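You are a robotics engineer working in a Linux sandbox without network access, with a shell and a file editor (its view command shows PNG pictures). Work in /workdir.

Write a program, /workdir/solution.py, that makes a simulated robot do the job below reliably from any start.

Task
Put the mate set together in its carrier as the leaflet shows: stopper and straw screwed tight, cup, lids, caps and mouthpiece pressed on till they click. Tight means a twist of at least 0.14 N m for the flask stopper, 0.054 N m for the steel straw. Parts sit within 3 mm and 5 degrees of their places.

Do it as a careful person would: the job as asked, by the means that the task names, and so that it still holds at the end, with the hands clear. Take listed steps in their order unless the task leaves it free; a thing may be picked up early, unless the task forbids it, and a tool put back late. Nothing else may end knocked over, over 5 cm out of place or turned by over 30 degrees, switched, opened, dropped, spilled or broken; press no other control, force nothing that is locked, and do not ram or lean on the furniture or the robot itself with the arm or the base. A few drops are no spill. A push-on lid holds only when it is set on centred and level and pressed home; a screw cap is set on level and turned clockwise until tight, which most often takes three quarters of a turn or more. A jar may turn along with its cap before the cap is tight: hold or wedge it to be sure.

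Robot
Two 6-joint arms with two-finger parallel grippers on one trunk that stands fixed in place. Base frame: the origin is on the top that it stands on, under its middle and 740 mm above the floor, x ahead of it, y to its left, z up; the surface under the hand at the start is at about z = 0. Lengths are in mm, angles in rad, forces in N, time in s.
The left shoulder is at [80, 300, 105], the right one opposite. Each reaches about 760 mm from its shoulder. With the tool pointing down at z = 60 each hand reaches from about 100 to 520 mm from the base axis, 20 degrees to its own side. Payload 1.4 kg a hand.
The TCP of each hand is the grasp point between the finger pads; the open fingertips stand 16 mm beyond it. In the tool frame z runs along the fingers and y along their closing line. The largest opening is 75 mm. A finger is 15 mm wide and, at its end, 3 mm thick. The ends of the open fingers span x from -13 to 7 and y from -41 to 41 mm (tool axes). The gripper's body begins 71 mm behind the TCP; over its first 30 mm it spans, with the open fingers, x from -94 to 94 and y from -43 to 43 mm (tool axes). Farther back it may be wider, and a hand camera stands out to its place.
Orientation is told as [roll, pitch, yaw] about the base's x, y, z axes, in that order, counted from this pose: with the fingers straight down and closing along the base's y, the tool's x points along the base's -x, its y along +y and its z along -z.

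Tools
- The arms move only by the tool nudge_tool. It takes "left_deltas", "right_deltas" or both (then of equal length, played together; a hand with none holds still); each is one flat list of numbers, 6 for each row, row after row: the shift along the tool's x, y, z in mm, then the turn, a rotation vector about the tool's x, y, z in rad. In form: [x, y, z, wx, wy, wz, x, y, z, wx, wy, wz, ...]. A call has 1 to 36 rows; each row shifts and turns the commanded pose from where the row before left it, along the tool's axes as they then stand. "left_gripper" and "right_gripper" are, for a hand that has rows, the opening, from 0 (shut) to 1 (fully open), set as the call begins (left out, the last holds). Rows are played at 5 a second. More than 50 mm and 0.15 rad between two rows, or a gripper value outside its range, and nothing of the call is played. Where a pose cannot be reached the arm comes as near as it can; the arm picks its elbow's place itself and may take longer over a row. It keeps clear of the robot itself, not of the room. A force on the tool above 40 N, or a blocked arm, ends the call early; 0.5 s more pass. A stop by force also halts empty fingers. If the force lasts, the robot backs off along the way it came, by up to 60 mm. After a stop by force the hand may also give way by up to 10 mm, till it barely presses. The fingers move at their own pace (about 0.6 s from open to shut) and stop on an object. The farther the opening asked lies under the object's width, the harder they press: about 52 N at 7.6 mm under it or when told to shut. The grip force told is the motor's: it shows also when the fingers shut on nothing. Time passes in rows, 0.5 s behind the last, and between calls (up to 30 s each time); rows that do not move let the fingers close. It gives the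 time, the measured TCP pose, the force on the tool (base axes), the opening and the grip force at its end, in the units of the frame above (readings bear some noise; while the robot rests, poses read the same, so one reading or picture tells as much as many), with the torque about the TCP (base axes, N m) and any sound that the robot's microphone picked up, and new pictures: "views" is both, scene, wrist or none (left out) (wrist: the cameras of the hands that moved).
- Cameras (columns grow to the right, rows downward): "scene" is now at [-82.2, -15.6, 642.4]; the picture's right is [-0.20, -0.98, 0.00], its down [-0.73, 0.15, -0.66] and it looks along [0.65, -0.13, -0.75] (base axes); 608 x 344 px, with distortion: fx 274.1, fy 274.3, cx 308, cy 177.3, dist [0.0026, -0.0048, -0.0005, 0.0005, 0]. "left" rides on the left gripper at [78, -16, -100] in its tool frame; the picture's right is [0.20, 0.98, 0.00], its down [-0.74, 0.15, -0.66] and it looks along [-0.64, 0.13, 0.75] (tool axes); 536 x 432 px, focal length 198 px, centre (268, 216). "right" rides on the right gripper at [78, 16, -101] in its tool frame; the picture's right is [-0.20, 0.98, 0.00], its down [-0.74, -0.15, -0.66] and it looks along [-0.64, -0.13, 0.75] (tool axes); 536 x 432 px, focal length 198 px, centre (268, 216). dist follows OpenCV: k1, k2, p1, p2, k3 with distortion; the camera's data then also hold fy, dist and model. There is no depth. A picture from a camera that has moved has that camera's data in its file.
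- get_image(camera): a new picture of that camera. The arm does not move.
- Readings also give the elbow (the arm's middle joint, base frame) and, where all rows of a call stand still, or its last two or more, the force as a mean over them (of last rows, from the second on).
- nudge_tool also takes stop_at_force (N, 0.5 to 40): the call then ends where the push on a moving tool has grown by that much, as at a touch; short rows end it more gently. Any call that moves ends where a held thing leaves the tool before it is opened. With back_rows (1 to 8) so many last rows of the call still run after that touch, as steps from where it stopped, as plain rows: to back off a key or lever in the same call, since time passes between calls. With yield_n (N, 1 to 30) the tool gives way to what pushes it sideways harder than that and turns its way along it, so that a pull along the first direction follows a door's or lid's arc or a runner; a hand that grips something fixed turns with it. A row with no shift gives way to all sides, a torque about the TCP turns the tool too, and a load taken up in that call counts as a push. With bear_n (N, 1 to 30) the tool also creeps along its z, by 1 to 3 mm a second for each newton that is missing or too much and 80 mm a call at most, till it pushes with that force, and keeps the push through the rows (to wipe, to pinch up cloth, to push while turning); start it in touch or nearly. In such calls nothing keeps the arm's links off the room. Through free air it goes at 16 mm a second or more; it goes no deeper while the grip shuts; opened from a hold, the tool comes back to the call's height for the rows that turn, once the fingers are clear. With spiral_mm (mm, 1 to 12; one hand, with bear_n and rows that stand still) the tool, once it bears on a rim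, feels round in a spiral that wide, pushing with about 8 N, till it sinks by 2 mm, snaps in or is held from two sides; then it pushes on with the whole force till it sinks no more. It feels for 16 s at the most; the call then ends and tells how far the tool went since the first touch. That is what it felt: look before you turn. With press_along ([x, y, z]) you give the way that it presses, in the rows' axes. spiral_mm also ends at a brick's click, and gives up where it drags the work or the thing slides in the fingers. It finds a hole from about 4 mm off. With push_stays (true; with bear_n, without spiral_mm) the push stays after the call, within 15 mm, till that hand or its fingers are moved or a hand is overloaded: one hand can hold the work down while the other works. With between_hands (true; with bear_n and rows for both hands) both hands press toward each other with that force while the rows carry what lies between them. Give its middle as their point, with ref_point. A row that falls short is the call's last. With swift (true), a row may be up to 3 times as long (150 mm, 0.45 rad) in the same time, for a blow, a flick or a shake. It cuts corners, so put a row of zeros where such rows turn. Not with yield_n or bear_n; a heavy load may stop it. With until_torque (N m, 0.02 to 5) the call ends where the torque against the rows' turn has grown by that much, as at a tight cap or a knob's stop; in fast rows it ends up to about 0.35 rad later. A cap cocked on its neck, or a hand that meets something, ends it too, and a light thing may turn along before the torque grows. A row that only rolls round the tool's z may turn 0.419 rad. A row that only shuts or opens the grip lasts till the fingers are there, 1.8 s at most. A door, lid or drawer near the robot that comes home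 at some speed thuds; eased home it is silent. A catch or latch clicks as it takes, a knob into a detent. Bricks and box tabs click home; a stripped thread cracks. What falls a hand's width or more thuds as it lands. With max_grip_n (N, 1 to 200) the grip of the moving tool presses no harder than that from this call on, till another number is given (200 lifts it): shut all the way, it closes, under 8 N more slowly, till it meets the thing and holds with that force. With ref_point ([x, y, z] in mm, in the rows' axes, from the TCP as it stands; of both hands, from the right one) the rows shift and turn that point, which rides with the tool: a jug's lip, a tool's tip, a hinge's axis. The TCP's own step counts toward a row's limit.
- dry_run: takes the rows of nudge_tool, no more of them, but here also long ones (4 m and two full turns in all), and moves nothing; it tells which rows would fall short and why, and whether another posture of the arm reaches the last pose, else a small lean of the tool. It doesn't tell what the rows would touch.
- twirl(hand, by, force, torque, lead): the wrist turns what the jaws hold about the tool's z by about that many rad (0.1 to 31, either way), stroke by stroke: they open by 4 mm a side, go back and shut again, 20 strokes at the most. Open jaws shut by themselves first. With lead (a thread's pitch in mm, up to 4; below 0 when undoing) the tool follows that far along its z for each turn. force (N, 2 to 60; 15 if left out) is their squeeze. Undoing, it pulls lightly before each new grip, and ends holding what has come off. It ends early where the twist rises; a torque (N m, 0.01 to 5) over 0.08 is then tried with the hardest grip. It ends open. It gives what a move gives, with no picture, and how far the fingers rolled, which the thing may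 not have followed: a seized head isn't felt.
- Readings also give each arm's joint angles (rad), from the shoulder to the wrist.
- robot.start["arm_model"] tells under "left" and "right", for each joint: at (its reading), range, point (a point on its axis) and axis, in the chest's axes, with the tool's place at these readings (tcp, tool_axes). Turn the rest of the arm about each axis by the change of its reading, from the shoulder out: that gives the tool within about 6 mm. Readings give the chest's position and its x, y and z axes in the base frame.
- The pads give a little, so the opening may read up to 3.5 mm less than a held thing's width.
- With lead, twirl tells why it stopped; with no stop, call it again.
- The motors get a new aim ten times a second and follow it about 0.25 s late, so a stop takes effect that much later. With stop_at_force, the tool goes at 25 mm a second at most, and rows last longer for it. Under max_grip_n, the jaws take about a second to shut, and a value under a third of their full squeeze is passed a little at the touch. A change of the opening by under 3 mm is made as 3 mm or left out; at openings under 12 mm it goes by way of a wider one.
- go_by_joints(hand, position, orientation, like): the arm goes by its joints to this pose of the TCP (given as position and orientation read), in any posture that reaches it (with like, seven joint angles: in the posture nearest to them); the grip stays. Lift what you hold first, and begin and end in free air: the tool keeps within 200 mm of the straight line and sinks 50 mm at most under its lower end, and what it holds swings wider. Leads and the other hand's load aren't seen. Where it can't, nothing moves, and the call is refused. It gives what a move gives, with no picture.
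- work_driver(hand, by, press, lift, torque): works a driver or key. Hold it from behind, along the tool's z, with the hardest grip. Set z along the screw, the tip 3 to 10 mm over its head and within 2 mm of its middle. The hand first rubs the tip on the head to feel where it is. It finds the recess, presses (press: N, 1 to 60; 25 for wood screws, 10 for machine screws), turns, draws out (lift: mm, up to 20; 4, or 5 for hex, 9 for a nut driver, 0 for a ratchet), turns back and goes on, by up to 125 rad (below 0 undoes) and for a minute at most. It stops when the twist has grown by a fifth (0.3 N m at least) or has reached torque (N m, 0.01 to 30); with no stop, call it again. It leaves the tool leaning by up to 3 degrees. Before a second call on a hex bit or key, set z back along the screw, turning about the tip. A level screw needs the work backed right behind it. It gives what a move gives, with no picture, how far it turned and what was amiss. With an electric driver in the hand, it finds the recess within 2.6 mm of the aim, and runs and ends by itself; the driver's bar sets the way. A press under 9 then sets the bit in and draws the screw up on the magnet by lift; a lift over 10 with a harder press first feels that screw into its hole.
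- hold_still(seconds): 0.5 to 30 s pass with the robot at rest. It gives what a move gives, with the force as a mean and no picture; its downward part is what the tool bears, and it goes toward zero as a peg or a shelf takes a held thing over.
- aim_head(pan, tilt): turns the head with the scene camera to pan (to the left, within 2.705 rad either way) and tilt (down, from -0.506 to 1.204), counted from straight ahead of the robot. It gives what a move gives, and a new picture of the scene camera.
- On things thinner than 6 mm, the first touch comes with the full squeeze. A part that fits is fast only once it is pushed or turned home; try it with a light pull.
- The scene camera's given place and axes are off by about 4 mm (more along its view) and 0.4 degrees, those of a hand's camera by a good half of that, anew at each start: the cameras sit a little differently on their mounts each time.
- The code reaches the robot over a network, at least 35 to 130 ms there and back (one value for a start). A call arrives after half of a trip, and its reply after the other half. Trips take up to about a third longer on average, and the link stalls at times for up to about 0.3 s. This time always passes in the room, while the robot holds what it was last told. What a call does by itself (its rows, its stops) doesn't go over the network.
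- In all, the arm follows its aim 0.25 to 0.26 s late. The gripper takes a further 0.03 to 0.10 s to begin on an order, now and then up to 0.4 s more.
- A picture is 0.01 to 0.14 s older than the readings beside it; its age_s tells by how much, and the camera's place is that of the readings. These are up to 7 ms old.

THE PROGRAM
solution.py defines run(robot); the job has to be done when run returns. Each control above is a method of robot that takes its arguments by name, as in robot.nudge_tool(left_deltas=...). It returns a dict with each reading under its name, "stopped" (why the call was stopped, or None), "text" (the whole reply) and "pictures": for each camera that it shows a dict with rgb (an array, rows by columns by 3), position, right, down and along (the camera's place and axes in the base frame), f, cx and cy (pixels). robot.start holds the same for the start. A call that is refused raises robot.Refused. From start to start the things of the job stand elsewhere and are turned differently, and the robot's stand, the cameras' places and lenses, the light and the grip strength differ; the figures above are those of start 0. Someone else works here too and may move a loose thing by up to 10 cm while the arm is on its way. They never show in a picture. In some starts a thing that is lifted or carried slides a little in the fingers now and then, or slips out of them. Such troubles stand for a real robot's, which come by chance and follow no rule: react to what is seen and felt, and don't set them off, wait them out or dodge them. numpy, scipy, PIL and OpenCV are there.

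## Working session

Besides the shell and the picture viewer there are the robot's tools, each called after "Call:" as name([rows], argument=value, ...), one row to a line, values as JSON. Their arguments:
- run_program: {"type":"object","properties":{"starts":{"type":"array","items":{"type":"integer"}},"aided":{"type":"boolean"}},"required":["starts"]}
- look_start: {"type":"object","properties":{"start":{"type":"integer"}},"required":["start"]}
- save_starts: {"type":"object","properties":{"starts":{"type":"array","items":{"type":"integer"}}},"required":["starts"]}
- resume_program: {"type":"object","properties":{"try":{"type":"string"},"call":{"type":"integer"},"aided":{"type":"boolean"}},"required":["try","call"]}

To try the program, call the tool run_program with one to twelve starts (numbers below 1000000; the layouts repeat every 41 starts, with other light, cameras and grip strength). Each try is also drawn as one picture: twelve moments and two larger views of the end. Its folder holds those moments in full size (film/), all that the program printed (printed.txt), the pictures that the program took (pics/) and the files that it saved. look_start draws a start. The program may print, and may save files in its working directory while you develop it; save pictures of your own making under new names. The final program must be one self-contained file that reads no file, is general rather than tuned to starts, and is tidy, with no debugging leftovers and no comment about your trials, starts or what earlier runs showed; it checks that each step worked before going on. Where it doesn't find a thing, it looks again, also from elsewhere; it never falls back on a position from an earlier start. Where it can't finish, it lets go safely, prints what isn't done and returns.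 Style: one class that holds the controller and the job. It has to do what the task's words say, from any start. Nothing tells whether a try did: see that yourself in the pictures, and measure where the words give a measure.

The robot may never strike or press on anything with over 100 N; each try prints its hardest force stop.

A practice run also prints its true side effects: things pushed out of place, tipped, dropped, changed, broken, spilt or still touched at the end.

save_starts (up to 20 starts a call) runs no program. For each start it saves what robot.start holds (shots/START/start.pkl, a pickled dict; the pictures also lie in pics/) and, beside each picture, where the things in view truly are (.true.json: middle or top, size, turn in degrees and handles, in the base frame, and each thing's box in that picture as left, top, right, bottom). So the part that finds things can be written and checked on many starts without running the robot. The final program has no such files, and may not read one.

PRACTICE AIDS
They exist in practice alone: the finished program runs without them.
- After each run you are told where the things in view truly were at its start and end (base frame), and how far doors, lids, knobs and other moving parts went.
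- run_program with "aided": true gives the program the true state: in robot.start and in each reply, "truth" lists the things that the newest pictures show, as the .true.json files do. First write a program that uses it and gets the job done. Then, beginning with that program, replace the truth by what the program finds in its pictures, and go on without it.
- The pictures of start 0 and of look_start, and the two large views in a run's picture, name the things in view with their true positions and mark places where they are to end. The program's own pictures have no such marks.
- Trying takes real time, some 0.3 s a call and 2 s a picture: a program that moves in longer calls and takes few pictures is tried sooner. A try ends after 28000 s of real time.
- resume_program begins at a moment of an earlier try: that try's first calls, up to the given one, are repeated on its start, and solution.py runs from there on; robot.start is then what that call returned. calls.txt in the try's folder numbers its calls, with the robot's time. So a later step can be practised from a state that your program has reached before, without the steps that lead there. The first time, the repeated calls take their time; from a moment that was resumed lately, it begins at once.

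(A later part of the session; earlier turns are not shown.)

```bash
cd /workdir && cat build.py && ls -la exp_full.py job.py && cat src/50_seeing.py
```

```text
import glob
s=''.join(open(f).read() for f in sorted(glob.glob('/workdir/src/*.py')))
open('/workdir/job.py','w').write(s)
-rw-r--r-- 1 agent agent    121 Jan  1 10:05 exp_full.py
-rw-r--r-- 1 agent agent 137097 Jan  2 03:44 job.py
    # -------------------------------------------------------------------------------------------------------- seeing

    def view_from(self, camera, picture):
        """A view, with the robot's parts as they stand in its way."""
        view = new_view(camera, picture)
        if camera in HANDS:
            view.mount = self.mounts.setdefault(camera, np.linalg.inv(self.read_frame(camera)) @ view.mount)
        self.pin(view)
        return view

    def pin(self, view):
        """Notes in a view where its camera and the robot's parts are now thought to be."""
        view.lens = self.lens(view)
        view.robot = self.robot_solids(view.camera)

    def lens(self, view, state=None):
        """The true frame of the camera that took a view."""
        carrier = self.where(view.camera if view.camera in HANDS else None, state)
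        return carrier @ view.mount @ displaced(self.unknowns((view.camera, "camera"), state))

    def robot_solids(self, camera):
        """The grippers' blocks and the balls of the robot's other parts that may hide things from a camera."""
        blocks, balls = [], [BODY_BALLS]
        for hand in HANDS:
            t = self.where(hand)
            blocks += [to_world(t, block) for block in hand_blocks(hand, self.opening[hand])]
            centres, radii, _ = self.balls(hand, self.true_joints(hand, t), self.opening[hand])
            count = len(hand_balls(hand, 0)) + sum(map(len, ARM_BALLS))
            balls.append(np.c_[centres, radii][np.r_[:sum(map(len, ARM_BALLS)), count - (hand != camera):count]])
        return SimpleNamespace(blocks=blocks, planes=[planes_of(block) - [0, 0, 0, 1.2] for block in blocks],
                               balls=np.concatenate(balls))

    def hidden(self, solids, eye, points, without=()):
        """Whether the robot's solids or the things hide these points from the place eye."""
        hidden = np.zeros(len(points), bool)
        if solids:
            hidden = behind_balls(solids.balls[:, :3], solids.balls[:, 3], eye, points)
            for planes in solids.planes:
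                hidden |= behind_planes(planes, eye, points)
        for name in self.things:
            form, t = SHAPES[name], self.where(name)
            bound = to_world(t, [[0, 0, form.height / 2]]), np.hypot(form.radius, form.height / 2)
            near = np.flatnonzero(behind_balls(*bound, eye, points) & ~hidden)
            if name not in without and len(near):
                hidden[near] = behind_shape(form, to_local(t, eye), to_local(t, points[near]))
        return hidden

    def visible_samples(self, view, name, seen_at, t, without=None):
        """The edge samples that show of a thing at the frame t, which is seen_at in the camera's frame."""
        form, eye = SHAPES[name], np.linalg.inv(seen_at)[:3, 3]
        samples = contours(form, eye)
        points = samples[:, :3] + 0.3 * unit(samples[:, 6:9] + samples[:, 12:15])
        shown = in_picture(view, to_world(seen_at, points)) & ~behind_shape(form, eye, points)
        column, row = pixels(view, to_world(seen_at, points[shown])).round().astype(int).T
        shown[shown] = ~view.blown[row, column] | (samples[shown, 18:20] > STUFFS.index("white")).any(1)
        if name not in HANDS:
            shown[shown] = ~self.hidden(view.robot, to_world(t, eye), to_world(t, points[shown]), without or [name])
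        return samples[shown]

    def visible_trace(self, view, name, seen_at):
        samples = self.visible_samples(view, name, seen_at, self.where(name))
        return traced(view, samples, seen_at, 0.6) if len(samples) >= 8 else None

    def misfit(self, view, name, seen_at, state):
        """The shift and turn from seen_at to where the state puts a thing in the camera's frame, and its derivative."""
        states = state + np.r_[np.zeros((1, len(state))), 1e-5 * np.eye(len(state))]
        t = np.linalg.inv(self.lens(view, states) @ seen_at) @ self.where(name, states)
        steps = np.c_[t[:, :3, 3], rotation_vector(t[:, :3, :3])]
        return steps[0], (steps[1:] - steps[0]).T / 1e-5

    def fit(self, view, name):
        """Fits a thing's edges in a view."""
        seen_at = np.linalg.inv(self.lens(view)) @ self.where(name)
        trace = self.visible_trace(view, name, seen_at)
        if trace is None:
            return None
        _, rates = self.misfit(view, name, seen_at, self.mean)
        spread = rates @ self.cov @ rates.T + np.diag(np.square([0.3] * 3 + [0.002] * 3))
        start, step = seen_at, rough_step(view, trace, spread, self.rng)
        for reach in (3, 2, 2):
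            seen_at = start @ displaced(step)
            trace = self.visible_trace(view, name, seen_at)
            if trace is None:
                return None
            offsets, trust = nearest_edges(view, trace, reach)
            outward = (trace.stuffs[:, 0] == 0) * 1.0 - (trace.stuffs[:, 1] == 0)
            rates = np.c_[np.einsum("ni,nij->nj", trace.normal, trace.rates), outward]
            change, prior = np.zeros(7), np.pad(np.linalg.inv(spread), (0, 1)) + np.diag([0] * 6 + [1 / 0.25 ** 2])
            for width in (1.5, 1.0, 0.7, 0.6):
                misses = (offsets - rates @ change) / width
                weights = trust / (1 + misses ** 2) ** 2 / 0.4 ** 2 / np.sqrt(1 + len(trust) / 15)
                information, pull = rates.T * weights @ rates, rates.T * weights @ offsets
                change = np.linalg.solve(information + prior, pull - prior @ np.r_[step, 0])
            step = step + change[:6]
        shared = information[:6, 6] / (information[6, 6] + prior[6, 6])
        agreeing = np.minimum(trust * 2, 1) * ramp(np.abs(offsets - rates @ change), 1.2, 0.6)
        surprise, support, count = np.sqrt(step @ prior[:6, :6] @ step), agreeing.mean(), len(trust)
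        return SimpleNamespace(seen_at=seen_at, information=information[:6, :6] - np.outer(shared, information[6, :6]),
                               pull=pull[:6] - shared * pull[6], support=support, count=count,
                               good=support > 0.5 + 2 / count and surprise < min(2 + count / 15, 5),
                               surprise=surprise, trace=trace, agreeing=agreeing)

    def absorb(self, view, name, fit):
        """Updates the filter with a fit."""
        floor = np.diag(np.square([0.08 + 0.0006 * np.linalg.norm(fit.seen_at[:3, 3])] * 3 + [0.1 * DEG] * 3))
        soften = np.linalg.inv(np.eye(6) + fit.information @ floor)
        information, pull, state = soften @ fit.information, soften @ fit.pull, self.mean
        for _ in range(2):
            step, rates = self.misfit(view, name, fit.seen_at, state)
            gain = self.cov @ rates.T @ np.linalg.inv(np.eye(6) + information @ rates @ self.cov @ rates.T)
            state = self.mean + gain @ (pull - information @ (step + rates @ (self.mean - state)))
        cov = self.cov - gain @ information @ rates @ self.cov
        self.mean, self.cov = state, (cov + cov.T) / 2

    def take_fits(self, view, names):
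        """Fits things in a view one after the other, and takes in the fits that are borne out."""
        fits = {}
        self.pin(view)
        for name in names:
            fit = fits[name] = self.fit(view, name)
            if fit and fit.good:
                self.absorb(view, name, fit)
                self.pin(view)
                self.missed.discard(name)
                if name in self.fallen and self.things[name].parent:
                    self.fallen.discard(name)
            elif fit and fit.count >= 25 and fit.support < GONE and (view.camera in HANDS or name in LANDMARKS):
                self.missed.add(name)
        return {name: fit for name, fit in fits.items() if fit}

    def observe(self, view, names=None, without=None):
        """Fits the things in a view, the plainest first; where hardly any fits, the arm's estimate may be off."""
        def plainness(name):
            return SHAPES[name].radius * SHAPES[name].height / np.sum((self.where(name) - view.lens)[:3, 3] ** 2)

        def support(fits):
            return np.average([fit.support for fit in fits.values()] + [0.5],
                              weights=[fit.count for fit in fits.values()] + [30])

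        names = names or sorted(set(self.things) - {without}, key=plainness, reverse=True)
        before = self.mean, self.cov.copy(), set(self.missed)
        fits = self.take_fits(view, names)
        if view.camera in HANDS and len(fits) > 2 and support(fits) < 0.45:
            after, (self.mean, self.cov, self.missed) = (self.mean, self.cov, self.missed), before
            self.loosen((view.camera, "play"), np.full(6, 3 * DEG))
            again = self.take_fits(view, names)
            if support(again) > 0.62:
                return again
            self.mean, self.cov, self.missed = after
            self.pin(view)
        return fits

    def best_guess(self, name, views, guesses):
        """Fits a part from guesses of doubt, frame on its parent and spread; keeps the best and gives its support."""
        thing, mean, cov, best = self.things[name], self.mean, self.cov, SimpleNamespace(score=-9)
        traces = [self.visible_trace(view, name, np.linalg.inv(self.lens(view)) @ self.where(name)) for view in views]
        counts = np.array([len(trace.at) if trace else 0 for trace in traces])
        for doubt, local, spread in guesses:
            if best.score < 0.9 - doubt:
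                self.mean, self.cov, thing.local = mean, cov.copy(), local
                self.loosen(name, spread)
                fits = [self.observe(view, [name]).get(name) for view in views]
                shares = [fit.support * min(1.15 * fit.count / (count + 1), 1) if fit else 0
                          for fit, count in zip(fits, counts)]
                score = np.average(shares, weights=np.sqrt(counts) + 1e-6) - doubt
                if score > best.score:
                    best = SimpleNamespace(score=score, support=max(shares), state=(self.mean, self.cov, local))
        self.mean, self.cov, thing.local = best.state
        for view in views:
            self.pin(view)
        return best.support

    def likely_places(self, name, probe, views, around, count):
        """Scores and frames of places where the views show a thing's probe: a patch of a stuff at some height."""
        form, pitch = SHAPES[name], 4.0
        stuff, (x, y, height), sides, out = probe
        length, width = max(sides), min(sides)
        low, high = np.array([[0, -880], [780, 880]])
        if around is not None:
            low, high = np.clip(around[:2] + np.array([[-1], [1]]) * (around[2] + 1.5 * form.radius + 20), low, high)
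        grid = np.stack(np.meshgrid(*(np.arange(a, b + 1, pitch) for a, b in zip(low, high))), -1)
        votes, voters = np.zeros((2,) + grid.shape[:2], np.float32)
        for view in views:
            eye = view.lens[:3, 3]
            points = np.dstack([grid + out * unit(eye[:2] - grid), np.full(votes.shape, height)])
            ahead = to_local(view.lens, points)
            at = pixels(view, ahead)
            shown = view.weight * in_picture(view, ahead) * sampled(view.free, at)
            votes += shown * sampled(view.odds[STUFFS.index(stuff)], at)
            voters += shown
        votes /= voters + 0.3
        gaps = prism_gaps(np.dstack([grid, np.full(votes.shape, 5)]), 0, 0,
                          self.obstacles(without=self.family(name)) + FIXTURES, 50)
        within_reach = (grid[..., 0] > 65) & (np.hypot(grid[..., 0] - 60, np.abs(grid[..., 1]) - 300) < 730)
        allowed = within_reach & (gaps > 0.8 * min(form.radius, 25))
        if around is not None:
            allowed &= np.linalg.norm(grid - around[:2], axis=-1) < around[2] + np.hypot(x, y)
        yaws = np.arange(*YAWS.get(name, (0, np.pi)), 12 / length) if length > width else np.zeros(1)
        rim = min(width, 25) + 6
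        reach = int((length + rim) / pitch) + 2
        cells, scores = np.mgrid[-reach:reach + 1, -reach:reach + 1].T * pitch, []
        for yaw in yaws:
            turned = np.abs(cells @ spin(2, yaw)[:2, :2])
            outside = np.linalg.norm(np.maximum(turned - sides + width, 0), axis=-1) - width
            inner, outer = ramp(outside, 2, -2), ramp(outside, 0, 4) * ramp(outside, rim + 4, rim)
            if stuff == "edge":
                inner, outer = ramp(np.abs(outside), 5, 1), ramp(outside, -5, -9) * 1.0
            kernel = inner / inner.sum() - (1.2 if stuff == "edge" else 0.7) * outer / outer.sum()
            scores.append(cv2.filter2D(votes, -1, kernel) * allowed)
        score, yaws = np.max(scores, 0), yaws[np.argmax(scores, 0)]
        peaks = np.argwhere((score >= cv2.dilate(score, np.ones((2 * int(width / pitch) + 3,) * 2))) & (score > 0.02))
        return [(score[row, column], standing(*grid[row, column], yaws[row, column]) @ frame([-x, -y, 0]))
                for row, column in peaks[np.argsort(-score[tuple(peaks.T)])[:count]]]

    def unexplained(self, view, name):
        """A mask of a view that is dim where the robot or a known thing outside the named one's family shows."""
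        mask = np.ones(view.light.shape[:2], np.float32)
        hulls = [(outline_of(other, self.where(other)), 0.05) for other in set(self.things) - set(self.family(name))]
        balls = view.robot.balls[:, None]
        discs = list(balls[..., :3] + balls[..., 3:] * CIRCLE @ view.lens[:3, :3].T)
        hulls += [(points, 0.0) for points in view.robot.blocks + discs]
        for points, value in hulls:
            ahead = to_local(view.lens, points)
            ahead = ahead[ahead[:, 2] > 10]
            if len(ahead) > 2:
                at = pixels(view, ahead).clip(-9999, 9999).round().astype(np.int32)
                cv2.fillConvexPoly(mask, cv2.convexHull(at), value)
        return cv2.erode(mask, np.ones((3, 3)))

    def best_shift(self, name, views, t, pitch, blur):
        """The score and the frame of the best level shift of a thing from the frame t, judged in all views."""
        shifts = np.c_[np.mgrid[-4:5, -4:5].reshape(2, -1).T * pitch, np.zeros(81)]
        total, weight = np.zeros(81), 0.5
        for view in views:
            seen_at = np.linalg.inv(view.lens) @ t
            samples = self.visible_samples(view, name, seen_at, t, self.family(name))
            if len(samples) >= 8:
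                share = view.weight * min(len(samples) / (0.4 * len(SHAPES[name].edges)), 1)
                samples = samples[::len(samples) // 70 + 1]
                trace = traced(view, samples, seen_at)
                places = pixels(view, to_local(view.lens, to_world(t, samples[:, :3]) + shifts[:, None]))
                free = 0.2 + 0.8 * sampled(view.free, places)
                total += share * (free * edge_scores(*blurred(view, trace, blur), trace, places, 0.5 + blur)).mean(1)
< truncated lines 249-250 >
...n total.max() / weight, frame(shifts[np.argmax(total)]) @ t

    def candidates(self, name, views, around=None, count=3):
        """Scores and frames of the places where the views may show a thing standing on the table, the best first."""
        form, found = SHAPES[name], []
        pitch, turn = np.clip(form.radius / 6, 2.0, 7), min(10 / form.radius, 0.4)
        for view in views:
            view.free = self.unexplained(view, name)
        yaws = {"carrier": (0, np.pi), "filter": (0, 1.05, 2.1)}.get(name, [0])
        rough = [(vote, *self.best_shift(name, views, t @ standing(0, 0, yaw), pitch, 1.5))
                 for vote, t in self.likely_places(name, form.probe, views, around, 3 if name == "carrier" else 7)
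                 for yaw in yaws]
        for vote, _, t in sorted(rough, key=lambda row: -row[0] - row[1])[:count]:
            score, t = best_of(self.best_shift(name, views, t @ standing(0, 0, turn * share), pitch / 3, 0.9)
                               for share in ((-1, -0.5, 0, 0.5, 1) if form.radius > 50 else (0,)))
            found.append((score + vote, t))
        return sorted(found, key=lambda pair: -pair[0])

    def fallen_candidates(self, name, views, around=None, count=3):
        """Scores and frames of the best postures of a fallen part at the places where the views may show it."""
        def best_turned(place, yaws, pitch, blur):
            score, t = best_of(self.best_shift(name, views, place @ standing(0, 0, yaw) @ rest, pitch, blur)
                               for yaw in yaws)
            return score, t @ np.linalg.inv(rest)

        form, look, found = SHAPES[name], FALLEN[name], []
        pitch, turn = max(form.radius / 6, 3.0), min(12 / form.height, 0.4)
        slides = 6 * pitch * np.arange(-(form.height // (12 * pitch)), form.height // (12 * pitch) + 1)
        for view in views:
            view.free = self.unexplained(view, name)
        probe = look.stuff, (0, 0, form.radius), (form.radius, form.radius), 0
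        for vote, spot in self.likely_places(name, probe, views, around, count):
            for lean in look.leans:
                rest = leaning(name, lean)
                for yaws in np.array_split(np.arange(0, 2 * np.pi, turn), 4) if lean < 3 else [[0]]:
                    score, place = best_turned(spot, yaws, pitch, 2.5)
                    score, place = best_of(best_turned(place @ frame([slide, 0, 0]), [0], pitch, 2.5)
                                           for slide in slides)
                    for fine in (0.6, 0.3, 0.15):
                        nearby = np.arange(-1, 2) * fine * turn
                        score, place = best_turned(place, nearby, fine * pitch / 2, 0.7 + 1.5 * fine)
                    found.append((score + vote, place @ rest))
        return sorted(found, key=lambda pair: -pair[0])

    def evidence(self, name, views, t):
        """By how many edge samples close views speak more for than against a part being at about the frame t."""
        def net_support(seen_at):
            offsets, trust = nearest_edges(view, traced(view, samples, seen_at, 0.6), 2)
            return np.sum(np.minimum(2 * trust, 1) * ramp(np.abs(offsets), 1.8, 0.7) - 0.5)

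        total = 0
        for view in views:
            best = np.linalg.inv(view.lens) @ t
            samples = self.visible_samples(view, name, best, t, [name])
            samples = samples[samples[:, 18] != samples[:, 19]]
            if len(samples) >= 8:
                for count, pitch in ((2, 1.8), (1, 0.7)):
                    best = max(frame(pitch * np.mgrid[-count:count + 1, -count:count + 1, :1].reshape(3, -1).T) @ best,
                               key=net_support)
                total += net_support(best)
        return total

    # ------------------------------------------------------------------------------------------------------- finding

    def stand(self, name, t):
        """Records that a thing rests on the table at about the frame t."""
        form, axes = SHAPES[name], block_diag(t[:3, :3], t[:3, :3])
        if lying(t):
            spread = [5, 5, 0.4, 0.015, 0.015, 6 / form.height]
        else:
            spread = [8, 8, 0.05, 0, 0, 6 / form.radius * bool(form.blocks)]
        self.put(name, t, axes.T * np.square(spread) @ axes)
        for part, place in STORED.items():
            if name == "holder" and part not in self.things:
                self.put(part, t @ place, [0.5, 0.5, 0.5, 0.04, 0.04, 0], name)

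    def identify(self, name, views, around):
        """Places a part in the posture that close views bear out best, if they bear out any."""
        found = self.candidates(name, views, around) + self.fallen_candidates(name, views, around, 3)[:9]
        frames = [t for _, t in found]
        evidence = [self.evidence(name, views, t) for t in frames]
        if max(evidence, default=0) > 12:
            self.stand(name, frames[np.argmax(evidence)])

    def refit(self, name, views):
        """Places a lost part on its seat, upright or leaning, if the present views bear that out and it is news."""
        part, trial = PARTS[name], self.twin()
        trial.put(name, self.seat_of(part), np.zeros(6), part.base)
        guesses = [(0.3 * lean, part.seat @ displaced(np.r_[(part.rest / 2 + lean * SHAPES[name].radius) * UP, turn]),
                    [3, 3, 2 + part.rest / 2, 0.05, 0.05, 0]) for lean, turn in LEANS]
        found = views and trial.best_guess(name, views, guesses) > 0.65
        if found and (name in self.fallen or self.askew(name) or trial.askew(name)):
            vars(self).update(vars(trial))
            self.missed.discard(name)

    def locate(self, names, views, around=None):
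        """Searches the views for things, of those that are alike the plainest first; gives those newly placed."""
        placed = []
        for group in ALIKE:
            group = [name for name in group if name in names]
            while group:
                offers = [(score, name, t) for name in group for score, t in self.candidates(name, views, around)[:1]]
                score, name, t = max(offers, key=lambda offer: offer[0], default=(0, None, None))
                if score < FOUND:
                    break
                group.remove(name)
                if name == "holder":
                    t = max((t, t @ standing(0, 0, np.pi)),
                            key=lambda t: self.best_shift("mouthpiece", views, t @ STORED["mouthpiece"], 2, 1.5)[0])
                marks = np.c_[[0, 60 * (SHAPES[name].radius > 50)], np.zeros((2, 2))]
                if name not in self.things or np.abs(to_world(t, marks) - to_world(self.where(name), marks)).max() > 10:
                    self.stand(name, t)
                    placed.append(name)
                (self.missed.discard if score > SURE else self.missed.add)(name)
        return placed

    def recheck(self, views):
        """Searches for the things that were missed, near where they stood; tells whether one was moved."""
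        moved = []
        for name in sorted(name for name in self.missed - self.fallen if upright(self.where(name))):
            spot, parent = self.where(name)[:2, 3], self.things[name].parent
            if parent is None:
                self.loosen(name, [3, 3, 0, 0, 0, 3 / SHAPES[name].radius * bool(SHAPES[name].blocks)])
                moved += self.locate([name], views + [self.overview(bearing_of(spot))], np.r_[spot, 130])
                for view in views:
                    self.observe(view, [name])
            elif parent == "carrier" and name in POCKETS:
                known = self.askew(name)
                self.refit(name, views + [self.overview(bearing_of(spot))])
                moved += [name] * (self.askew(name) and not known)
        return bool(moved)

    def find(self, name):
        """Checks from the head that things stand as they did; a part that does not is looked for till it is found."""
        stored = name in STORED and (name not in self.things or self.things[name].parent == "holder")
        loose = "holder" if stored else name
        self.pinch[name] = PARTS[name].pinch
        self.loosen_stack(name)
        if loose in self.things:
            self.observe(self.overview(0.6 * bearing_of(self.where(loose)[:2, 3])))
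            if name in self.missed:
                self.missed.add(loose)
            self.recheck([])
        for thing in ("carrier", loose, name):
            if self.lost(thing):
                for hand in HANDS:
                    self.park(hand)
                self.search(thing, [self.overview(pan) for pan in (0.45, -0.45)])

    def search(self, name, views):
        """Looks closely at the places where a thing may be, at those least seen and at its seat, till it is found."""
        middle = min(SHAPES[name].height / 2, 40) * UP
        last = [to_world(self.where(name), middle)] if name in self.things else []
        leads, checked = [(SURE, spot) for spot in last], []
        seen = 9.0 * (prism_gaps(TABLE, 0, 0, self.obstacles(without=[name]) + FIXTURES, 20) < 10)
        nearness = np.exp(-(np.linalg.norm(TABLE[:, None] - TABLE, axis=-1) / 110) ** 2)
        for turn in range(24):
            for view in views:
                ahead = to_local(view.lens, TABLE)
                shown = in_picture(view, ahead) & ~self.hidden(view.robot, view.lens[:3, 3], TABLE, [name])
                seen += shown * view.focal[0] ** 2 / np.sum(ahead ** 2, 1)
            found = self.candidates(name, views, count=9)
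            if name in self.fallen or (name in PARTS and turn > 3):
                found += self.fallen_candidates(name, views, count=4)
            leads += [(score - sum(np.linalg.norm(t[:3, 3] - spot) for spot in last) / 1500, to_world(t, middle))
                      for score, t in found if score > (FOUND if turn else 0.45)]
            leads = [lead for lead in leads if all(np.linalg.norm((lead[1] - spot)[:2]) > 30 for spot in checked)]
            if leads and turn % 4 < 3:
                checked.append(best_of(leads)[1])
                views, around = self.look_around(name, checked[-1], 3), np.r_[checked[-1][:2], 60]
                if self.lost(name) and name not in self.fallen:
                    self.locate([name], views, around)
                if self.lost(name) and name in PARTS:
                    self.identify(name, views, around)
                if not self.lost(name):
                    return
            else:
                remoteness = 1 + sum(np.sum((TABLE - spot) ** 2, 1) for spot in last) / 250 ** 2
                least = np.argmax(nearness @ (np.exp(-seen / 0.4) / remoteness))
                seen += 0.5 * nearness[least]
                views = self.look_around(name, TABLE[least], 1)
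        if name in self.fallen:
            self.refit(name, self.look_around(name, to_world(self.seat_of(PARTS[name]), middle), 1))
        if self.lost(name):
            raise RuntimeError(f"the {name} is not to be found")

    def look_around(self, name, target, count):
        """Views of a target from up to so many sides, taken by hands that stay higher than the named thing."""
        views, sides, height = [], [], SHAPES[name].height
        ignored = self.missed | self.fallen | set(self.family(name))
        for hand in sorted(HANDS, key=lambda hand: -HANDS[hand] * target[1]):
            most = min(len(views) + 3, count)
            if len(views) < most:
                self.park(OTHER[hand])
                poses, lenses = self.viewpoints(hand, target, self.obstacles(hand), 120, 180 + 1.5 * height, 0.4, 1.1)
                for pose, lens in zip(poses, lenses):
                    side = bearing_of(lens - target)
                    if (len(views) < most and min(pose[2], lens[2] - 25) > height + 18
                            and all(abs(wrapped(side - other)) > 0.5 for other in sides)
                            and not self.hidden(None, lens, target[None], ignored)[0]
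                            and self.passes(hand, pose)):
                        self.travel(hand, pose, WIDEST)
                        views += self.snap(hand)
                        self.observe(views[-1])
                        sides.append(side)
        return views

    def orient(self, name, views):
        """Turns the estimate of a flat thing, which looks alike from many sides, to the yaw that suits the views."""
        t, parent = self.where(name), self.things[name].parent
        for view in views:
            view.free = np.ones(view.light.shape[:2], np.float32)
        yaws = wrapped(np.arange(20) * np.pi / 20, np.pi)
        scores = [sum(self.best_shift(name, [view], t @ standing(0, 0, yaw), 0.4, 0.8)[0] for view in views)
                  for yaw in yaws]
        if abs(yaws[np.argmax(scores)]) > 0.2:
            self.put(name, t @ standing(0, 0, yaws[np.argmax(scores)]), [1, 1, 0.5, 0.01, 0.01, 0.1], parent)

    def snap(self, *hands):
        """Views from the cameras of these hands."""
        still = {hand + "_deltas": [0.0] * 6 for hand in hands}
        reply = self.take_reading(self.robot.nudge_tool(views="wrist", **still))
        return [self.view_from(hand, reply["pictures"][hand]) for hand in hands]

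    def overview(self, pan, tilt=0.9):
        return self.view_from("scene", self.take_reading(self.robot.aim_head(pan=pan, tilt=tilt))["pictures"]["scene"])

    def survey(self):
        """Finds all things and, with them as landmarks, the errors of the arms."""
        pictures = self.robot.start["pictures"]
        for hand in HANDS:
            self.observe(self.view_from(hand, pictures[hand]), [hand])
        views = [self.view_from("scene", pictures["scene"])]
        for hand in HANDS:
            self.rise(hand, max(240 - self.where(hand)[2, 3], 10))
        for hand in HANDS:
            self.park(hand)
        views += [self.overview(pan) for pan in (0.45, -0.45, 0.0)]
        self.locate(LANDMARKS, views)
        for view in views[1:]:
            self.observe(view)
        for view in views:
            view.lens = self.lens(view)
        for hand in HANDS:
            views += self.tour(hand)
        self.locate(LANDMARKS + ["steel cup"], views)
        for name in sorted(LANDMARKS + ["steel cup", "filter"], key=lambda name: -SHAPES[name].height):
            if self.lost(name):
                self.attempt(self.search, name, views)

    def tour(self, hand):
        """Views of the table from a hand, and one from the head of what the parked arm hides."""
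        views = []
        for pose in sided(hand, TOUR):
            if self.room(hand, tool_frame([pose]), WIDEST, self.obstacles(hand))[0] > 15 and self.passes(hand, pose):
                self.travel(hand, pose, WIDEST)
                views += self.snap(hand)
                self.observe(views[-1])
                if len(views) == 2:
                    views.append(self.overview(0.9 * HANDS[hand], 1.0))
        self.park(hand)
        return views
```

```bash
cd /workdir && cat src/25_pictures.py; cat runs/053_start618/printed.txt | cut -c1-150
```

```text
# ---------------------------------------------------------------------------------------------------------- pictures

GAMMA = 2.2


def ramp(value, start, end):
    return np.clip((value - start) / (end - start), 0, 1)


def stuff_odds(image, field):
    """For each stuff, how well each pixel's colour suits it; the table serves to balance the white.

    An overexposed table is brighter than it shows, and a colour whose red is clipped shows yellower than it is.
    """
    clipped, image = ramp(image[..., 0], 242, 252), image + 6
    light = image.sum(-1)
    pale = image[::3, ::3][light[::3, ::3] > np.median(light)]
    white = np.median(pale / pale.sum(-1, keepdims=True), 0) * np.median(pale.sum(-1)) / [1.05, 1, 0.91]
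    overexposed = ramp(clipped.mean(), 0.3, 0.7)
    white += ([310, 305, 295] - white) * overexposed
    hue, depth, value = cv2.split(cv2.cvtColor((image / white).astype(np.float32), cv2.COLOR_RGB2HSV))
    hue = (hue + 30) % 360 - 30
    vivid = ramp(depth + 0.8 * value + 0.15 * clipped * overexposed, 1.02, 1.14)

    def tint(low, high, soft):
        return ramp(hue, low - soft, low) * ramp(hue / (1 + 0.4 * clipped), high + soft, high)

    around = cv2.medianBlur((100 * value).clip(0, 255).astype(np.uint8), 15) / 100 + 0.01
    odds = {"edge": field[..., 0] + field[..., 2],
            "speck": cv2.dilate(ramp(value / around, 0.9, 0.55), np.ones((3, 3))),
            "white": ramp(depth, 0.45, 0.3) * ramp(value, 0.35, 0.5),
            "black": ramp(value, 0.55, 0.35) * ramp(depth * value, 0.2, 0.12),
            "red": tint(-5, 16, 4) * ramp(depth, 0.3, 0.5) * ramp(value, 0.2, 0.35),
            "green": tint(70, 130, 16) * ramp(depth, 0.12, 0.28),
            "yellow": tint(30 + 10 * np.minimum(depth, 0.6), 46, 2.5) * vivid * ramp(depth, 0.12, 0.22)
            * ramp(value + ramp(depth, 0.7, 0.9) * ramp(hue, 44, 40) / 4, 0.5, 0.75),
            "blue": tint(188, 210, 10) * ramp(depth, 0.1, 0.25) * ramp(value, 0.1, 0.35),
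            "olive": tint(40, 55, 4) * ramp(depth, 0.3, 0.48) * ramp(value, 0.95, 0.75),
            "brass": tint(30, 46, 5) * ramp(depth, 0.35, 0.6),
            "teak": tint(10, 26, 4) * ramp(depth, 0.22, 0.42),
            "pine": tint(28.5, 33, 3) * vivid * ramp(depth, 0.2, 0.35)}
    return {STUFFS.index(stuff): (255.4 * share).astype(np.uint8) for stuff, share in odds.items()}


def edge_field(image):
    """The products of the picture's gradients, which saturate at a clear edge."""
    dx, dy = (cv2.Sobel(image, cv2.CV_32F, *order, scale=1 / 8) for order in ((1, 0), (0, 1)))
    field = np.dstack([(dx * dx).sum(-1), (dx * dy).sum(-1), (dy * dy).sum(-1)])
    return field / (field[..., :1] + field[..., 2:] + (3 + 0.012 * image.sum(-1, keepdims=True)) ** 2)


def new_view(camera, picture):
    """A picture made ready for fitting; its mount is the camera's told place."""
    image = cv2.GaussianBlur(picture["rgb"].astype(np.float32), (0, 0), 0.6)
    light = cv2.GaussianBlur((picture["rgb"].astype(np.float32) / 255) ** GAMMA, (0, 0), 0.6)
    field = edge_field(image)
    told = frame(picture["position"], squared_up(np.array([picture[key] for key in ("right", "down", "along")]).T))
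    return SimpleNamespace(
        camera=camera, mount=told, light=light, odds=stuff_odds(image, field), field=field,
        blown=cv2.erode(image[..., 1], np.ones((4, 4))) > 244,
        focal=np.array([picture["f"], picture.get("fy", picture["f"])]),
        centre=np.array([picture["cx"], picture["cy"]]) - 0.5,
        warp=picture.get("dist"), spread={}, weight=1.0 if camera in HANDS else 0.5, size=np.array(image.shape[1::-1]))


def pixels(view, points):
    """Where points, given in the camera's frame, show in the picture."""
    flat = points[..., :2] / np.maximum(points[..., 2:], 1)
    if view.warp is not None:
        k1, k2, p1, p2 = view.warp[:4]
        squared = np.minimum(np.sum(flat ** 2, -1, keepdims=True), 3)
        flat = flat * (1 + squared * (k1 + k2 * squared) + 2 * flat @ [[p2], [p1]]) + squared * [p2, p1]
    return flat * view.focal + view.centre


def in_picture(view, points):
    at = pixels(view, points)
    return (points[..., 2] > 25) & (at > 4).all(-1) & (at < view.size - 5).all(-1)


def sampled(image, places):
    flat = places.reshape(-1, places.shape[-2], 2).astype(np.float32)
    values = [cv2.remap(image, flat[k:k + 30000], None, cv2.INTER_LINEAR, borderMode=cv2.BORDER_REPLICATE)
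              for k in range(0, len(flat), 30000)]
    scale = np.float32(255 if image.dtype == np.uint8 else 1)
    return np.concatenate(values).reshape(places.shape[:-1] + image.shape[2:]) / scale


def traced(view, samples, t, glare=0.0):
    """Edge samples of a thing at the frame t in the camera's frame, as they show in the picture.

    Gives their pixels, normals, pixel shifts per shift and turn of the thing, the stuffs ahead and behind, and for
    these how well any colour suits them, since a top face may glare.
    """
    points = samples[:, :3]
    at = pixels(view, to_world(t, points))
    steps = [np.broadcast_to(axis, points.shape) for axis in np.eye(3)] + [np.cross(axis, points) for axis in np.eye(3)]
    rates = np.stack([(pixels(view, to_world(t, points + 0.001 * step)) - at) / 0.001 for step in steps], -1)
    normal = unit(np.einsum("nij,nj->ni", rates[..., :3], samples[:, 3:6]))[:, ::-1] * [1, -1]
    stuffs, pardon = np.zeros((len(points), 2), int), np.zeros((len(points), 2), np.float32)
    for face in (0, 1):
        behind = np.einsum("ni,nij,nj->n", normal, rates[..., :3], samples[:, 9 + 6 * face:12 + 6 * face]) < 0
        rows = np.arange(len(points)), behind.astype(int)
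        stuffs[rows] = np.maximum(stuffs[rows], samples[:, 18 + face])
        on_top = samples[:, 6 + 6 * face:9 + 6 * face] @ (view.lens @ t)[2, :3] > 0.9
        pardon[rows] = np.maximum(pardon[rows], glare * on_top * (samples[:, 18 + face] > 0))
    return SimpleNamespace(at=at, normal=normal, rates=rates, stuffs=stuffs, pardon=pardon)


def suiting(odds, trace, places, inset):
    """How well the colours on both sides of edges at these places suit the trace, and how much they set them off."""
    suits, sets_off = np.ones(places.shape[:-1], np.float32), np.zeros(places.shape[:-1], np.float32)
    for side, sign in enumerate((1, -1)):
        for stuff in np.unique(trace.stuffs[:, side]):
            if stuff in odds:
                rows = trace.stuffs[:, side] == stuff
                inside, outside = (sampled(odds[stuff], places[..., rows, :] + way * inset * trace.normal[rows])
                                   for way in (sign, -sign))
                suits[..., rows] *= np.maximum(0.15 + 0.85 * inside, trace.pardon[rows, side])
                sets_off[..., rows] += (inside - outside) * (trace.stuffs[rows, 1 - side] != stuff)
    return suits, sets_off


def blurred(view, trace, blur):
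    """The edge field and the odds of the trace's stuffs, spread so that a rough place still scores."""
    blur = 1.35 ** round(np.log(blur) / np.log(1.35))
    if view.spread.get("blur") != blur:
        view.spread = {"blur": blur, "field": cv2.GaussianBlur(view.field, (0, 0), blur) * (1 + blur / 4)}
    for stuff in set(trace.stuffs.ravel()) & set(view.odds) - set(view.spread):
        view.spread[stuff] = cv2.GaussianBlur(view.odds[stuff], (0, 0), 0.6 * blur)
    return view.spread["field"], view.spread


def edge_scores(field, odds, trace, places, inset):
    """How well the picture bears out each edge of a trace at these places."""
    x, y = trace.normal.T
    across = np.c_[x * x - 0.7 * y * y, 3.4 * x * y, y * y - 0.7 * x * x].astype(np.float32)
    suits, sets_off = suiting(odds, trace, places, inset)
    return np.einsum("...ni,ni->...n", sampled(field, places), across) * suits + 0.5 * sets_off


def rough_step(view, trace, spread, rng):
    """The shift and turn, likely under the covariance spread, that best lays a trace on the picture's edges."""
    values, vectors = np.linalg.eigh(spread)
    root = vectors * np.sqrt(np.maximum(values, 0))
    _, reach, axes = np.linalg.svd(np.einsum("ni,nij->nj", trace.normal, trace.rates) @ root, full_matrices=False)
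    root, reach = root @ axes.T, reach / np.sqrt(len(trace.at)) + 1e-6
    blur, weight = max(reach[0] / 4, 1.0), 3 * min(len(trace.at), 40) ** 0.7
    tries = np.r_[np.zeros((1, 6)), 1.3 * rng.normal(size=(int(np.clip(150 * reach[0], 40, 1500)), 6))]
    for _ in range(int(np.log(blur) / np.log(1.35)) + 4):
        places = trace.at + np.einsum("nij,kj->kni", trace.rates, tries @ root.T)
        match = edge_scores(*blurred(view, trace, blur), trace, places, 0.8 + blur).mean(1)
        score = weight * match - 0.5 * (tries ** 2).sum(1)
        best = tries[np.argsort(-score)[:12]]
        tries = np.r_[best, np.repeat(best, 20, 0) + rng.normal(size=(240, 6)) * np.minimum(0.7 * blur / reach, 0.6)]
        blur = max(blur / 1.35, 0.8)
    return root @ best[0]


def nearest_edges(view, trace, reach):
    """Offsets along the normals to the best edges near a trace, and how far each can be trusted."""
    offsets = np.arange(-reach - 1, reach + 1.1, 0.5)
    places = trace.at + offsets[:, None, None] * trace.normal
    along = trace.normal[:, ::-1] * [1, -1]
    light = sum(sampled(view.light, places + k * along) for k in (-1, 0, 1)) / 3
    colours = 255 * light ** (1 / GAMMA)
    slope = np.linalg.norm(colours[2:] - colours[:-2], axis=-1)
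    clear = slope ** 2 / (slope ** 2 + (3 + 0.012 * colours[1:-1].sum(-1)) ** 2)
    slope = np.linalg.norm(light[2:] - light[:-2], axis=-1) * 255
    suits, sets_off = suiting(view.odds, trace, places[2:-2], 1.5)
    before, peak, after = slope[:-2], slope[1:-1], slope[2:]
    trust = (peak >= before) & (peak > after)
    trust = trust * clear[1:-1] * suits * np.sqrt(peak / (slope.max(0) + 1e-6))
    nearness = np.exp(-0.5 * (offsets[2:-2, None] / reach) ** 2)
    pick = np.argmax(trust * (1 + sets_off) * nearness, 0), np.arange(len(trace.at))
    bend = np.minimum(before - 2 * peak + after, -1e-6)[pick]
    return offsets[2:-2][pick[0]] + 0.25 * np.clip((before - after)[pick] / bend, -1, 1), trust[pick]


def behind_balls(centres, radii, eye, points):
    rays, centres = points - eye, centres - eye
    length = np.linalg.norm(rays, axis=1, keepdims=True)
    ahead = (rays / length) @ centres.T
    nearest = np.clip(ahead, 0, length)
    return (np.sum(centres ** 2, 1) - 2 * nearest * ahead + nearest ** 2 < radii ** 2).any(1)
Setback: the stopper does not show in the fingers.
Setback: the stopper does not show in the fingers.
Setback: the stopper does not show in the fingers.
Setback: the stopper does not show in the fingers.
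Setback: the stopper does not show in the fingers.
Setback: the stopper does not show in the fingers.
Setback: the stopper does not show in the fingers.
Setback: the stopper does not show in the fingers.
Setback: the stopper does not show in the fingers.
Not done: stopper, yellow lid, green lid, steel cup, mouthpiece, yellow cap, green cap (the stopper does not show in the fingers).
```

```bash
cd /workdir && cat exp_full.py && cat dv.py | head -120 && cat src/80_job.py
```

```text
import sys,os
os.environ['OMP_NUM_THREADS']='1'
sys.path.insert(0,'/workdir')
from dv import *
def run(robot): go(robot)
"""dev harness: logging, checkpoints, truth comparison"""
import os,resource,traceback,builtins
from devjob import *
from replay import draw
def log(*a):
    with open('log.txt','a') as f: print(*a,file=f)
class Tap:
    def __init__(s,robot): s._r=robot;s.start=robot.start;s.Refused=robot.Refused;s.n=0;s.truth={};s.note(robot.start);s.wait=0
    def note(s,r):
        for t in r.get('truth',[]):
            if t['name'] in TRUE: s.truth[TRUE[t['name']]]=t
    def __getattr__(s,name):
        def f(**k):
            t0=time.time();r=getattr(s._r,name)(**k);s.wait+=time.time()-t0;s.n+=1;s.note(r);s.last=r
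            with open('replies.txt','a') as f: print(s.n,name,{a:(b if not a.endswith('deltas') else len(b)//6) for a,b in k.items()},'|',' ; '.join('%s %s'%(a,b) for a,b in r.items() if a not in('text','pictures','truth') and not a.startswith(('chest','head','left joints','right joints'))),file=f)
            if 'out of reach' in r['text']: log('   ',s.n,'out of reach:',re.search('.{0,80}out of reach.{0,160}',r['text']).group(0))
            x={a:b for a,b in r.items() if not a.startswith(('left_','right_','chest','head','left joints','right joints')) and a not in('t','text','pictures','truth','stops so far') and b}
            if x: log('   ',s.n,'!!',r['stopped'] or x)
            return r
        return f
SKIP=('stage','tour','look_around','search','obstacles','survey','snap','robot','views','reading','t0','F','rng')
class Dev(MateSetJob):
    shots=0;quiet=False;push=0
    def __init__(s,robot):
        super().__init__(Tap(robot));s.t0=time.time()
    def save(s,tag):
        pickle.dump(({k:v for k,v in s.__dict__.items() if k not in SKIP},s.robot.n,s.robot.truth),open('ck_%d.pkl'%s.robot.n,'wb'));log('CK',tag,'call',s.robot.n,'%.0fs wait %.0f cpu %.0f t %.0f rss %d'%(time.time()-s.t0,s.robot.wait,time.process_time(),s.reading['t'],resource.getrusage(0).ru_maxrss/1000))
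    def load(s,path):
        d,s.robot.n,T=pickle.load(open(path,'rb'));s.__dict__.update(d);s.robot.truth={**T,**s.robot.truth};s.take_reading(s.robot.start)
    def view_from(s,camera,picture):
        v=super().view_from(camera,picture);v.raw={k:(cv2.imencode('.png',x)[1] if k=='rgb' else x) for k,x in picture.items()};return v
    def orient(s,name,views):
        y=heading(s.where(name))/DEG;r=super().orient(name,views);log('   ',s.robot.n,'orient %d views %.0f -> %.0f'%(len(views),y,heading(s.where(name))/DEG),s.yaws(name))
    def lower(s,name,leg):
        super().lower(name,leg);s.tell(name,'lowered '+s.force(leg.hand))
    def observe(s,view,names=None,without=None):
        if names and names[0] in PARTS and s.things[names[0]].parent in HANDS: return super().observe(view,names)
        pickle.dump(({k:v for k,v in s.__dict__.items() if k not in SKIP},view.raw,s.robot.truth),open('s%04d_%s.pkl'%(s.robot.n,view.camera),'wb'))
        F=super().observe(view,names,without);s.shots+=1;s.F=F
        im=np.ascontiguousarray(draw(view,[f for f in F.values()],1));cv2.imwrite('o%04d_%s.jpg'%(s.robot.n,view.camera),im[...,::-1],[1,90])
        with open('fits.txt','a') as f: print(s.robot.n,view.camera,' '.join('%s:%d/%.2f/%.1f'%(n,f.count,f.support,f.surprise)+'!'*int(not f.good) for n,f in F.items()),file=f)
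        return F
    def settle(s,h,t,point=(0,0,0),within=0.6,tries=4):
        n=s.robot.n;m=super().settle(h,t,point,within,tries)
        log('   ',s.robot.n,'settle',s.robot.n-n,'calls miss %.2f'%m,'lag',(s.lag[h]*1e3).round(0))
        return m
    def yaws(s,*names): return ' '.join('%s yaw %.0f z %.0f tilt %s xy %s'%(n,t['yaw'],t['foot_top_z'][0],t['tilt'],t['centre'][:2]) for n in names if n in s.robot.truth for t in [s.robot.truth[n]])
    def true_off(s,name):
        T=s.robot.truth;b=PARTS[name].base
        if name in T and b in T:
            tb=frame(T[b]['centre'][:2]+[T[b]['foot_top_z'][0]],spin(2,T[b]['yaw']*DEG))@PARTS[name].seat
            return 'true %s dz %.1f tilt %s'%((np.array(T[name]['centre'][:2])-tb[:2,3]).round(0),T[name]['foot_top_z'][0]-tb[2,3],T[name]['tilt'])
        return ''
    def tell(s,name,tag=''):
        p,l=s.offset(name,PARTS[name])
        log('   ',s.robot.n,name,tag,'off',p.round(1),'lean %.1f'%(l/DEG),s.true_off(name))
    def force(s,h): r=s.reading;return 'F%s T%s op %.1f g %.0f'%(np.array(r[h+'_ft_force']).round(0),np.array(r[h+'_wrist_torque']),r[h+'_opening'],r[h+'_gripper_force'])
    def errors(s):
        T=s.robot.truth
        return ' '.join('%s:%.0f'%(n,np.linalg.norm(to_world(s.where(n),[0,0,SHAPES[n].height/2*(n in PARTS)])[:2]-T[n]['centre'][:2])) if n in s.things else n+':NONE' for n in T if n not in s.things or np.linalg.norm(to_world(s.where(n),[0,0,SHAPES[n].height/2*(n in PARTS)])[:2]-T[n]['centre'][:2])>6)
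    def search(s,name,views):
        log(s.robot.n,'SEARCH',name,s.yaws(name));super().search(name,views);log('   ',s.robot.n,'found',name,s.errors())
    def candidates(s,name,views,around=None,count=3):
        c=super().candidates(name,views,around,count);T=s.robot.truth.get(name)
        with open('cands.txt','a') as f: print(s.robot.n,name,len(views),around is not None,' '.join('%.2f/%.0f'%(x,np.linalg.norm(t[:2,3]-T['centre'][:2]) if T else -1) for x,t in c),file=f)
        return c
    def identify(s,name,views,around):
        s.ev=[];super().identify(name,views,around);log('   ',s.robot.n,'identify',name,len(views),'views',sorted(s.ev,reverse=True)[:3],'lost' if s.lost(name) else '',s.yaws(name))
    def evidence(s,name,views,t):
        e=super().evidence(name,views,t);s.ev.append((round(e),round(np.arccos(t[2,2].clip(-1,1))/DEG),round(bearing_of(t[:3,2])/DEG)));return e
    def survey(s):
        super().survey();log('survey',s.errors());s.save('survey')
    def assemble(s,name):
        log(s.robot.n,'ASSEMBLE',name)
        try: super().assemble(name)
        except Exception as e:
            log(s.robot.n,'SETBACK',name,':',e,'|',s.errors(),'| missed',s.missed);raise
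        s.tell(name,'DONE');s.save(name)
    def plan(s,name):
        t0=time.process_time();leg=super().plan(name)
        if not leg: log('   ',s.robot.n,'plan NONE');return None
        log('   ',s.robot.n,'plan',leg.hand,'merit %.1f'%leg.merit,leg.pick,leg.place,leg.goal.base,'%.1fs'%(time.process_time()-t0));return leg
    def pick(s,name,leg):
        super().pick(name,leg);log('   ',s.robot.n,'picked',s.force(leg.hand),s.yaws(name),'pinch',to_local(s.where(name),to_world(s.where(leg.hand),PINCH*UP)).round(1))
    def line_up(s,name,leg,cameras):
        super().line_up(name,leg,cameras);s.tell(name,'lined up %d cams'%len(cameras))
    def deliver(s,name,leg):
        r=super().deliver(name,leg);s.tell(name,'delivered');return r
    def stand(s,name,t):
        if name in s.things: log('   ',s.robot.n,'relocated',name,'by %.0f'%np.linalg.norm((s.where(name)-t)[:2,3]),s.yaws(name),t[:2,3])
        super().stand(name,t)
    def stroke(s,hand,axis,start,turn,push,**o):
        r=super().stroke(hand,axis,start,turn,push,**o)
        if not s.quiet: log('   ',s.robot.n,'stroke %.1f push %.0f'%(turn,push),s.force(hand),'z %.1f'%s.where(hand)[2,3],'lean %.1f/%s'%(np.arccos(s.where('straw')[2,2].clip(-1,1))/DEG,s.robot.truth.get('straw',{}).get('tilt')))
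        return r
    def slip_spread(s,name,slide,swing):
        return super().slip_spread(name,slide,swing)
    def check_load(s,name,cameras):
        g=np.linalg.inv(s.where(cameras[0]))@s.where(name)
        try: ok=super().check_load(name,cameras)
        except RuntimeError: log('   ',s.robot.n,'LOST',name,s.yaws(name));raise
        d=np.linalg.inv(s.where(cameras[0])@g)@s.where(name);T=s.robot.truth.get(name);t=s.where(name)
        c=to_world(t,[0,0,SHAPES[name].height/2]);e=np.r_[c[:2]-T['centre'][:2],c[2]-np.mean(T['foot_top_z'])]
        lean=np.arccos(np.clip(t[2,2],-1,1))/DEG
        if np.linalg.norm(d[:3,3])>3 or np.linalg.norm(rotation_vector(d[:3,:3]))>.04 or abs(T['tilt']-lean)>2.5: log('   ',s.robot.n,'SLIP?',name,0,'moved',d[:3,3].round(1),'turn %.1f'%(np.linalg.norm(rotation_vector(d[:3,:3]))/DEG),'err',e.round(1),'lean %.1f true %s'%(lean,T['tilt']))
        if not ok: log('   ',s.robot.n,'unshown',name)
        return ok
    def travel(s,hand,goal,opening=None):
        super().travel(hand,goal,opening)
        with open('sag.txt','a') as f: print(hand,(s.held(hand) or '-').replace(' ','_'),*s.joints[hand].round(4),*(joint_angles(hand,s.aim[hand])-s.joints[hand]).round(4),*(s.where(hand)[:3,3]-goal[:3]).round(1),file=f)
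    def press(s,name,leg,cameras=None):
        try: super().press(name,leg,cameras)
        finally: log('   ',s.robot.n,'PRESSED' if name in s.fastened else 'UNPRESSED',name,'push %.0f'%s.push)
    def move(s,hand,t,push=0.0,**o):
        if push: s.push=push
        return super().move(hand,t,push,**o)
    def stage(s,name):
        n=s.robot.n;super().stage(name)
        if s.robot.n>n: log(s.robot.n,'STAGED',name);s.save('stage')
    def straighten(s,name):

    # ------------------------------------------------------------------------------------------------------- the job

    def sits(self, name, play=0.0):
        """Whether a part is seen to be on its base, at its seat or up to the play above it."""
        if self.lost(name) or self.things[name].parent != PARTS[name].base:
            return False
        place, lean = self.offset(name, PARTS[name])
        return np.linalg.norm(place - np.clip(place[2], 0, play) * UP) < 2.8 and lean < 4 * DEG

    def take(self, name, planner):
        """Picks up a part for the leg that the planner gives."""
        if name == "filter" and upright(self.where(name)):
            self.orient(name, self.look_around(name, to_world(self.where(name), 22 * UP), 4))
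        leg = planner(name)
        if not leg:
            (self.fallen if name in self.strayed else self.strayed).add(name)
            raise self.cramped(f"no way to bring the {name} to its place")
        self.pick(name, leg)
        return leg

    def stage(self, name):
        """Moves a part aside early if the parts before it, once in the carrier, would bar the way to it."""
        if name in self.fallen:
            self.find(name)
        later = self.foreseen(name)
        leg = upright(self.where(name)) and later.plan(name)
        least = leg.merit + 5 if leg else -50
        if least < 10 and upright(self.where(name)) and self.relay(name, later, least):
            self.find(name)
            self.set_down(name, self.take(name, lambda name: self.relay(name, self.foreseen(name), least - 3)))

    def tidy(self):
        """Stands up the parts that have come to lean in their pockets."""
        for name in POCKETS:
            if name not in self.left and self.askew(name):
                self.straighten(name)

    def inspect(self):
        """Looks over the finished set and stands up what leans."""
        self.straighten("filter")
        for hand in HANDS:
            self.park(hand)
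        self.observe(self.overview(bearing_of(self.where("carrier")[:2, 3])))
        self.recheck([])
        self.tidy()

    def assemble(self, name):
        """Brings a part to its seat, makes it fast and checks that it sits there."""
        part = PARTS[name]
        for _ in range(6):
            self.find(name)
            self.tidy()
            if name in self.fastened or self.sits(name, part.rest * (part.fit == "push")):
                break
            leg = self.take(name, self.plan)
            if leg.goal is part:
                {"loose": self.set_down, "push": self.press, "screw": self.start_thread}[part.fit](name, leg)
                break
            self.set_down(name, leg)
        if part.fit == "screw" and name in self.fastened:
            self.screw(name)
        if part.fit == "push" and name not in self.fastened and self.sits(name, part.rest):
            self.press_anew(name)
        if not self.sits(name) or (part.fit != "loose" and name not in self.fastened):
            raise RuntimeError(f"the {name} does not sit in its place")
        self.left.remove(name)
        self.caution = CAUTION

    def attempt(self, action, *arguments):
        """Tells whether an action went through, and notes why if it did not."""
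        try:
            action(*arguments)
            return True
        except (RuntimeError, LookupError, ValueError, self.robot.Refused) as setback:
            self.reason = setback
            return False

    def unload(self, hand):
        """Puts the part that a hand holds back where it came from, or else somewhere on the table."""
        name = self.held(hand)
        for leg in [self.way_back] * 2 + self.ways_down(hand, name)[:3]:
            if not self.grips(hand, name) or self.attempt(self.set_down, name, leg):
                break
            self.move(hand, frame(30 * UP) @ self.where(hand), stride=10)
        if self.held(hand):
            if self.grips(hand, name):
                height = outline_of(name, self.where(name))[:, 2].min()
                self.move(hand, frame(-height * UP) @ self.where(hand), stride=8, stop_at_force=8)
            goals = [goal for goal in (PARTS[name], self.way_back.goal)
                     if goal.base and np.linalg.norm(self.offset(name, goal)[0][:2]) < 8]
            if goals:
                self.put(name, self.seat_of(goals[0], goals[0].rest), [1, 1, 3, 0.03, 0.03, 0], goals[0].base)
            else:
                self.stand(name, standing(*self.where(name)[:2, 3]))
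            self.fallen.add(name)

    def recover(self):
        """Empties the hands safely and takes them up."""
        for hand in sorted(HANDS, key=lambda hand: self.held(hand) is not None):
            if self.held(hand):
                self.unload(hand)
            if self.reading[hand + "_gripper_force"] > 3:
                self.set_fingers(hand, min(self.opening[hand] + 16, WIDEST))
            self.rise(hand, np.clip(270 - self.where(hand)[2, 3], 5, 70))

    def persist(self, action, *arguments):
        """Tries an action up to three times, emptying the hands after each setback; tells whether it went through."""
        for _ in range(3):
            if self.attempt(action, *arguments):
                return True
            print(f"Setback: {self.reason}.")
            self.attempt(self.recover)
        return False

    def run(self):
        """Does the steps in their order; a part that fails is tried again after the others of its step."""
        self.persist(self.survey)
        for name in [name for step in STEPS[1:] for name in step if name in self.things]:
            self.persist(self.stage, name)
        for step in STEPS:
            for name in step * 3:
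                if name in self.left:
                    self.persist(self.assemble, name)
            if set(step) & set(self.left) - self.fastened:
                break
        if not self.left and self.persist(self.inspect):
            report = "The mate set is put together."
        else:
            report = f"Not done: {', '.join(self.left) or 'the last check'} ({self.reason})."
        for hand in HANDS:
            self.attempt(self.park, hand)
        print(report)


def run(robot):
    MateSetJob(robot).run()
```

```bash
cd /workdir && cp exp_full.py solution.py && cat devjob.py | head -20
```

```text
import pickle,time,json,sys
from job import *
TRUE={'mate carrier':'carrier','red flask':'flask','yerba tin':'yerba tin','sugar tin':'sugar tin','wooden mate cup':'mate cup','straw filter':'filter','flask stopper':'stopper','steel flask cup':'steel cup','green pouring lid':'green lid','green spout cap':'green cap','yellow pouring lid':'yellow lid','yellow spout cap':'yellow cap','steel straw':'straw','blue mouthpiece':'mouthpiece','straw holder':'holder','leaflet':'leaflet'}
np.set_printoptions(precision=2,suppress=True,linewidth=200)
def truth_frames(things): return {TRUE[t['name']]:frame(t['centre'][:2]+[t['foot_top_z'][0]],spin(2,t['yaw']*DEG)) for t in things}
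class Tap:
    """records every call"""
    def __init__(s,robot): s._r=robot;s.start=robot.start;s.Refused=robot.Refused;s.calls=[]
    def __getattr__(s,name):
        def f(**k):
            r=getattr(s._r,name)(**k);s.calls.append((name,k,r));return r
        return f
```

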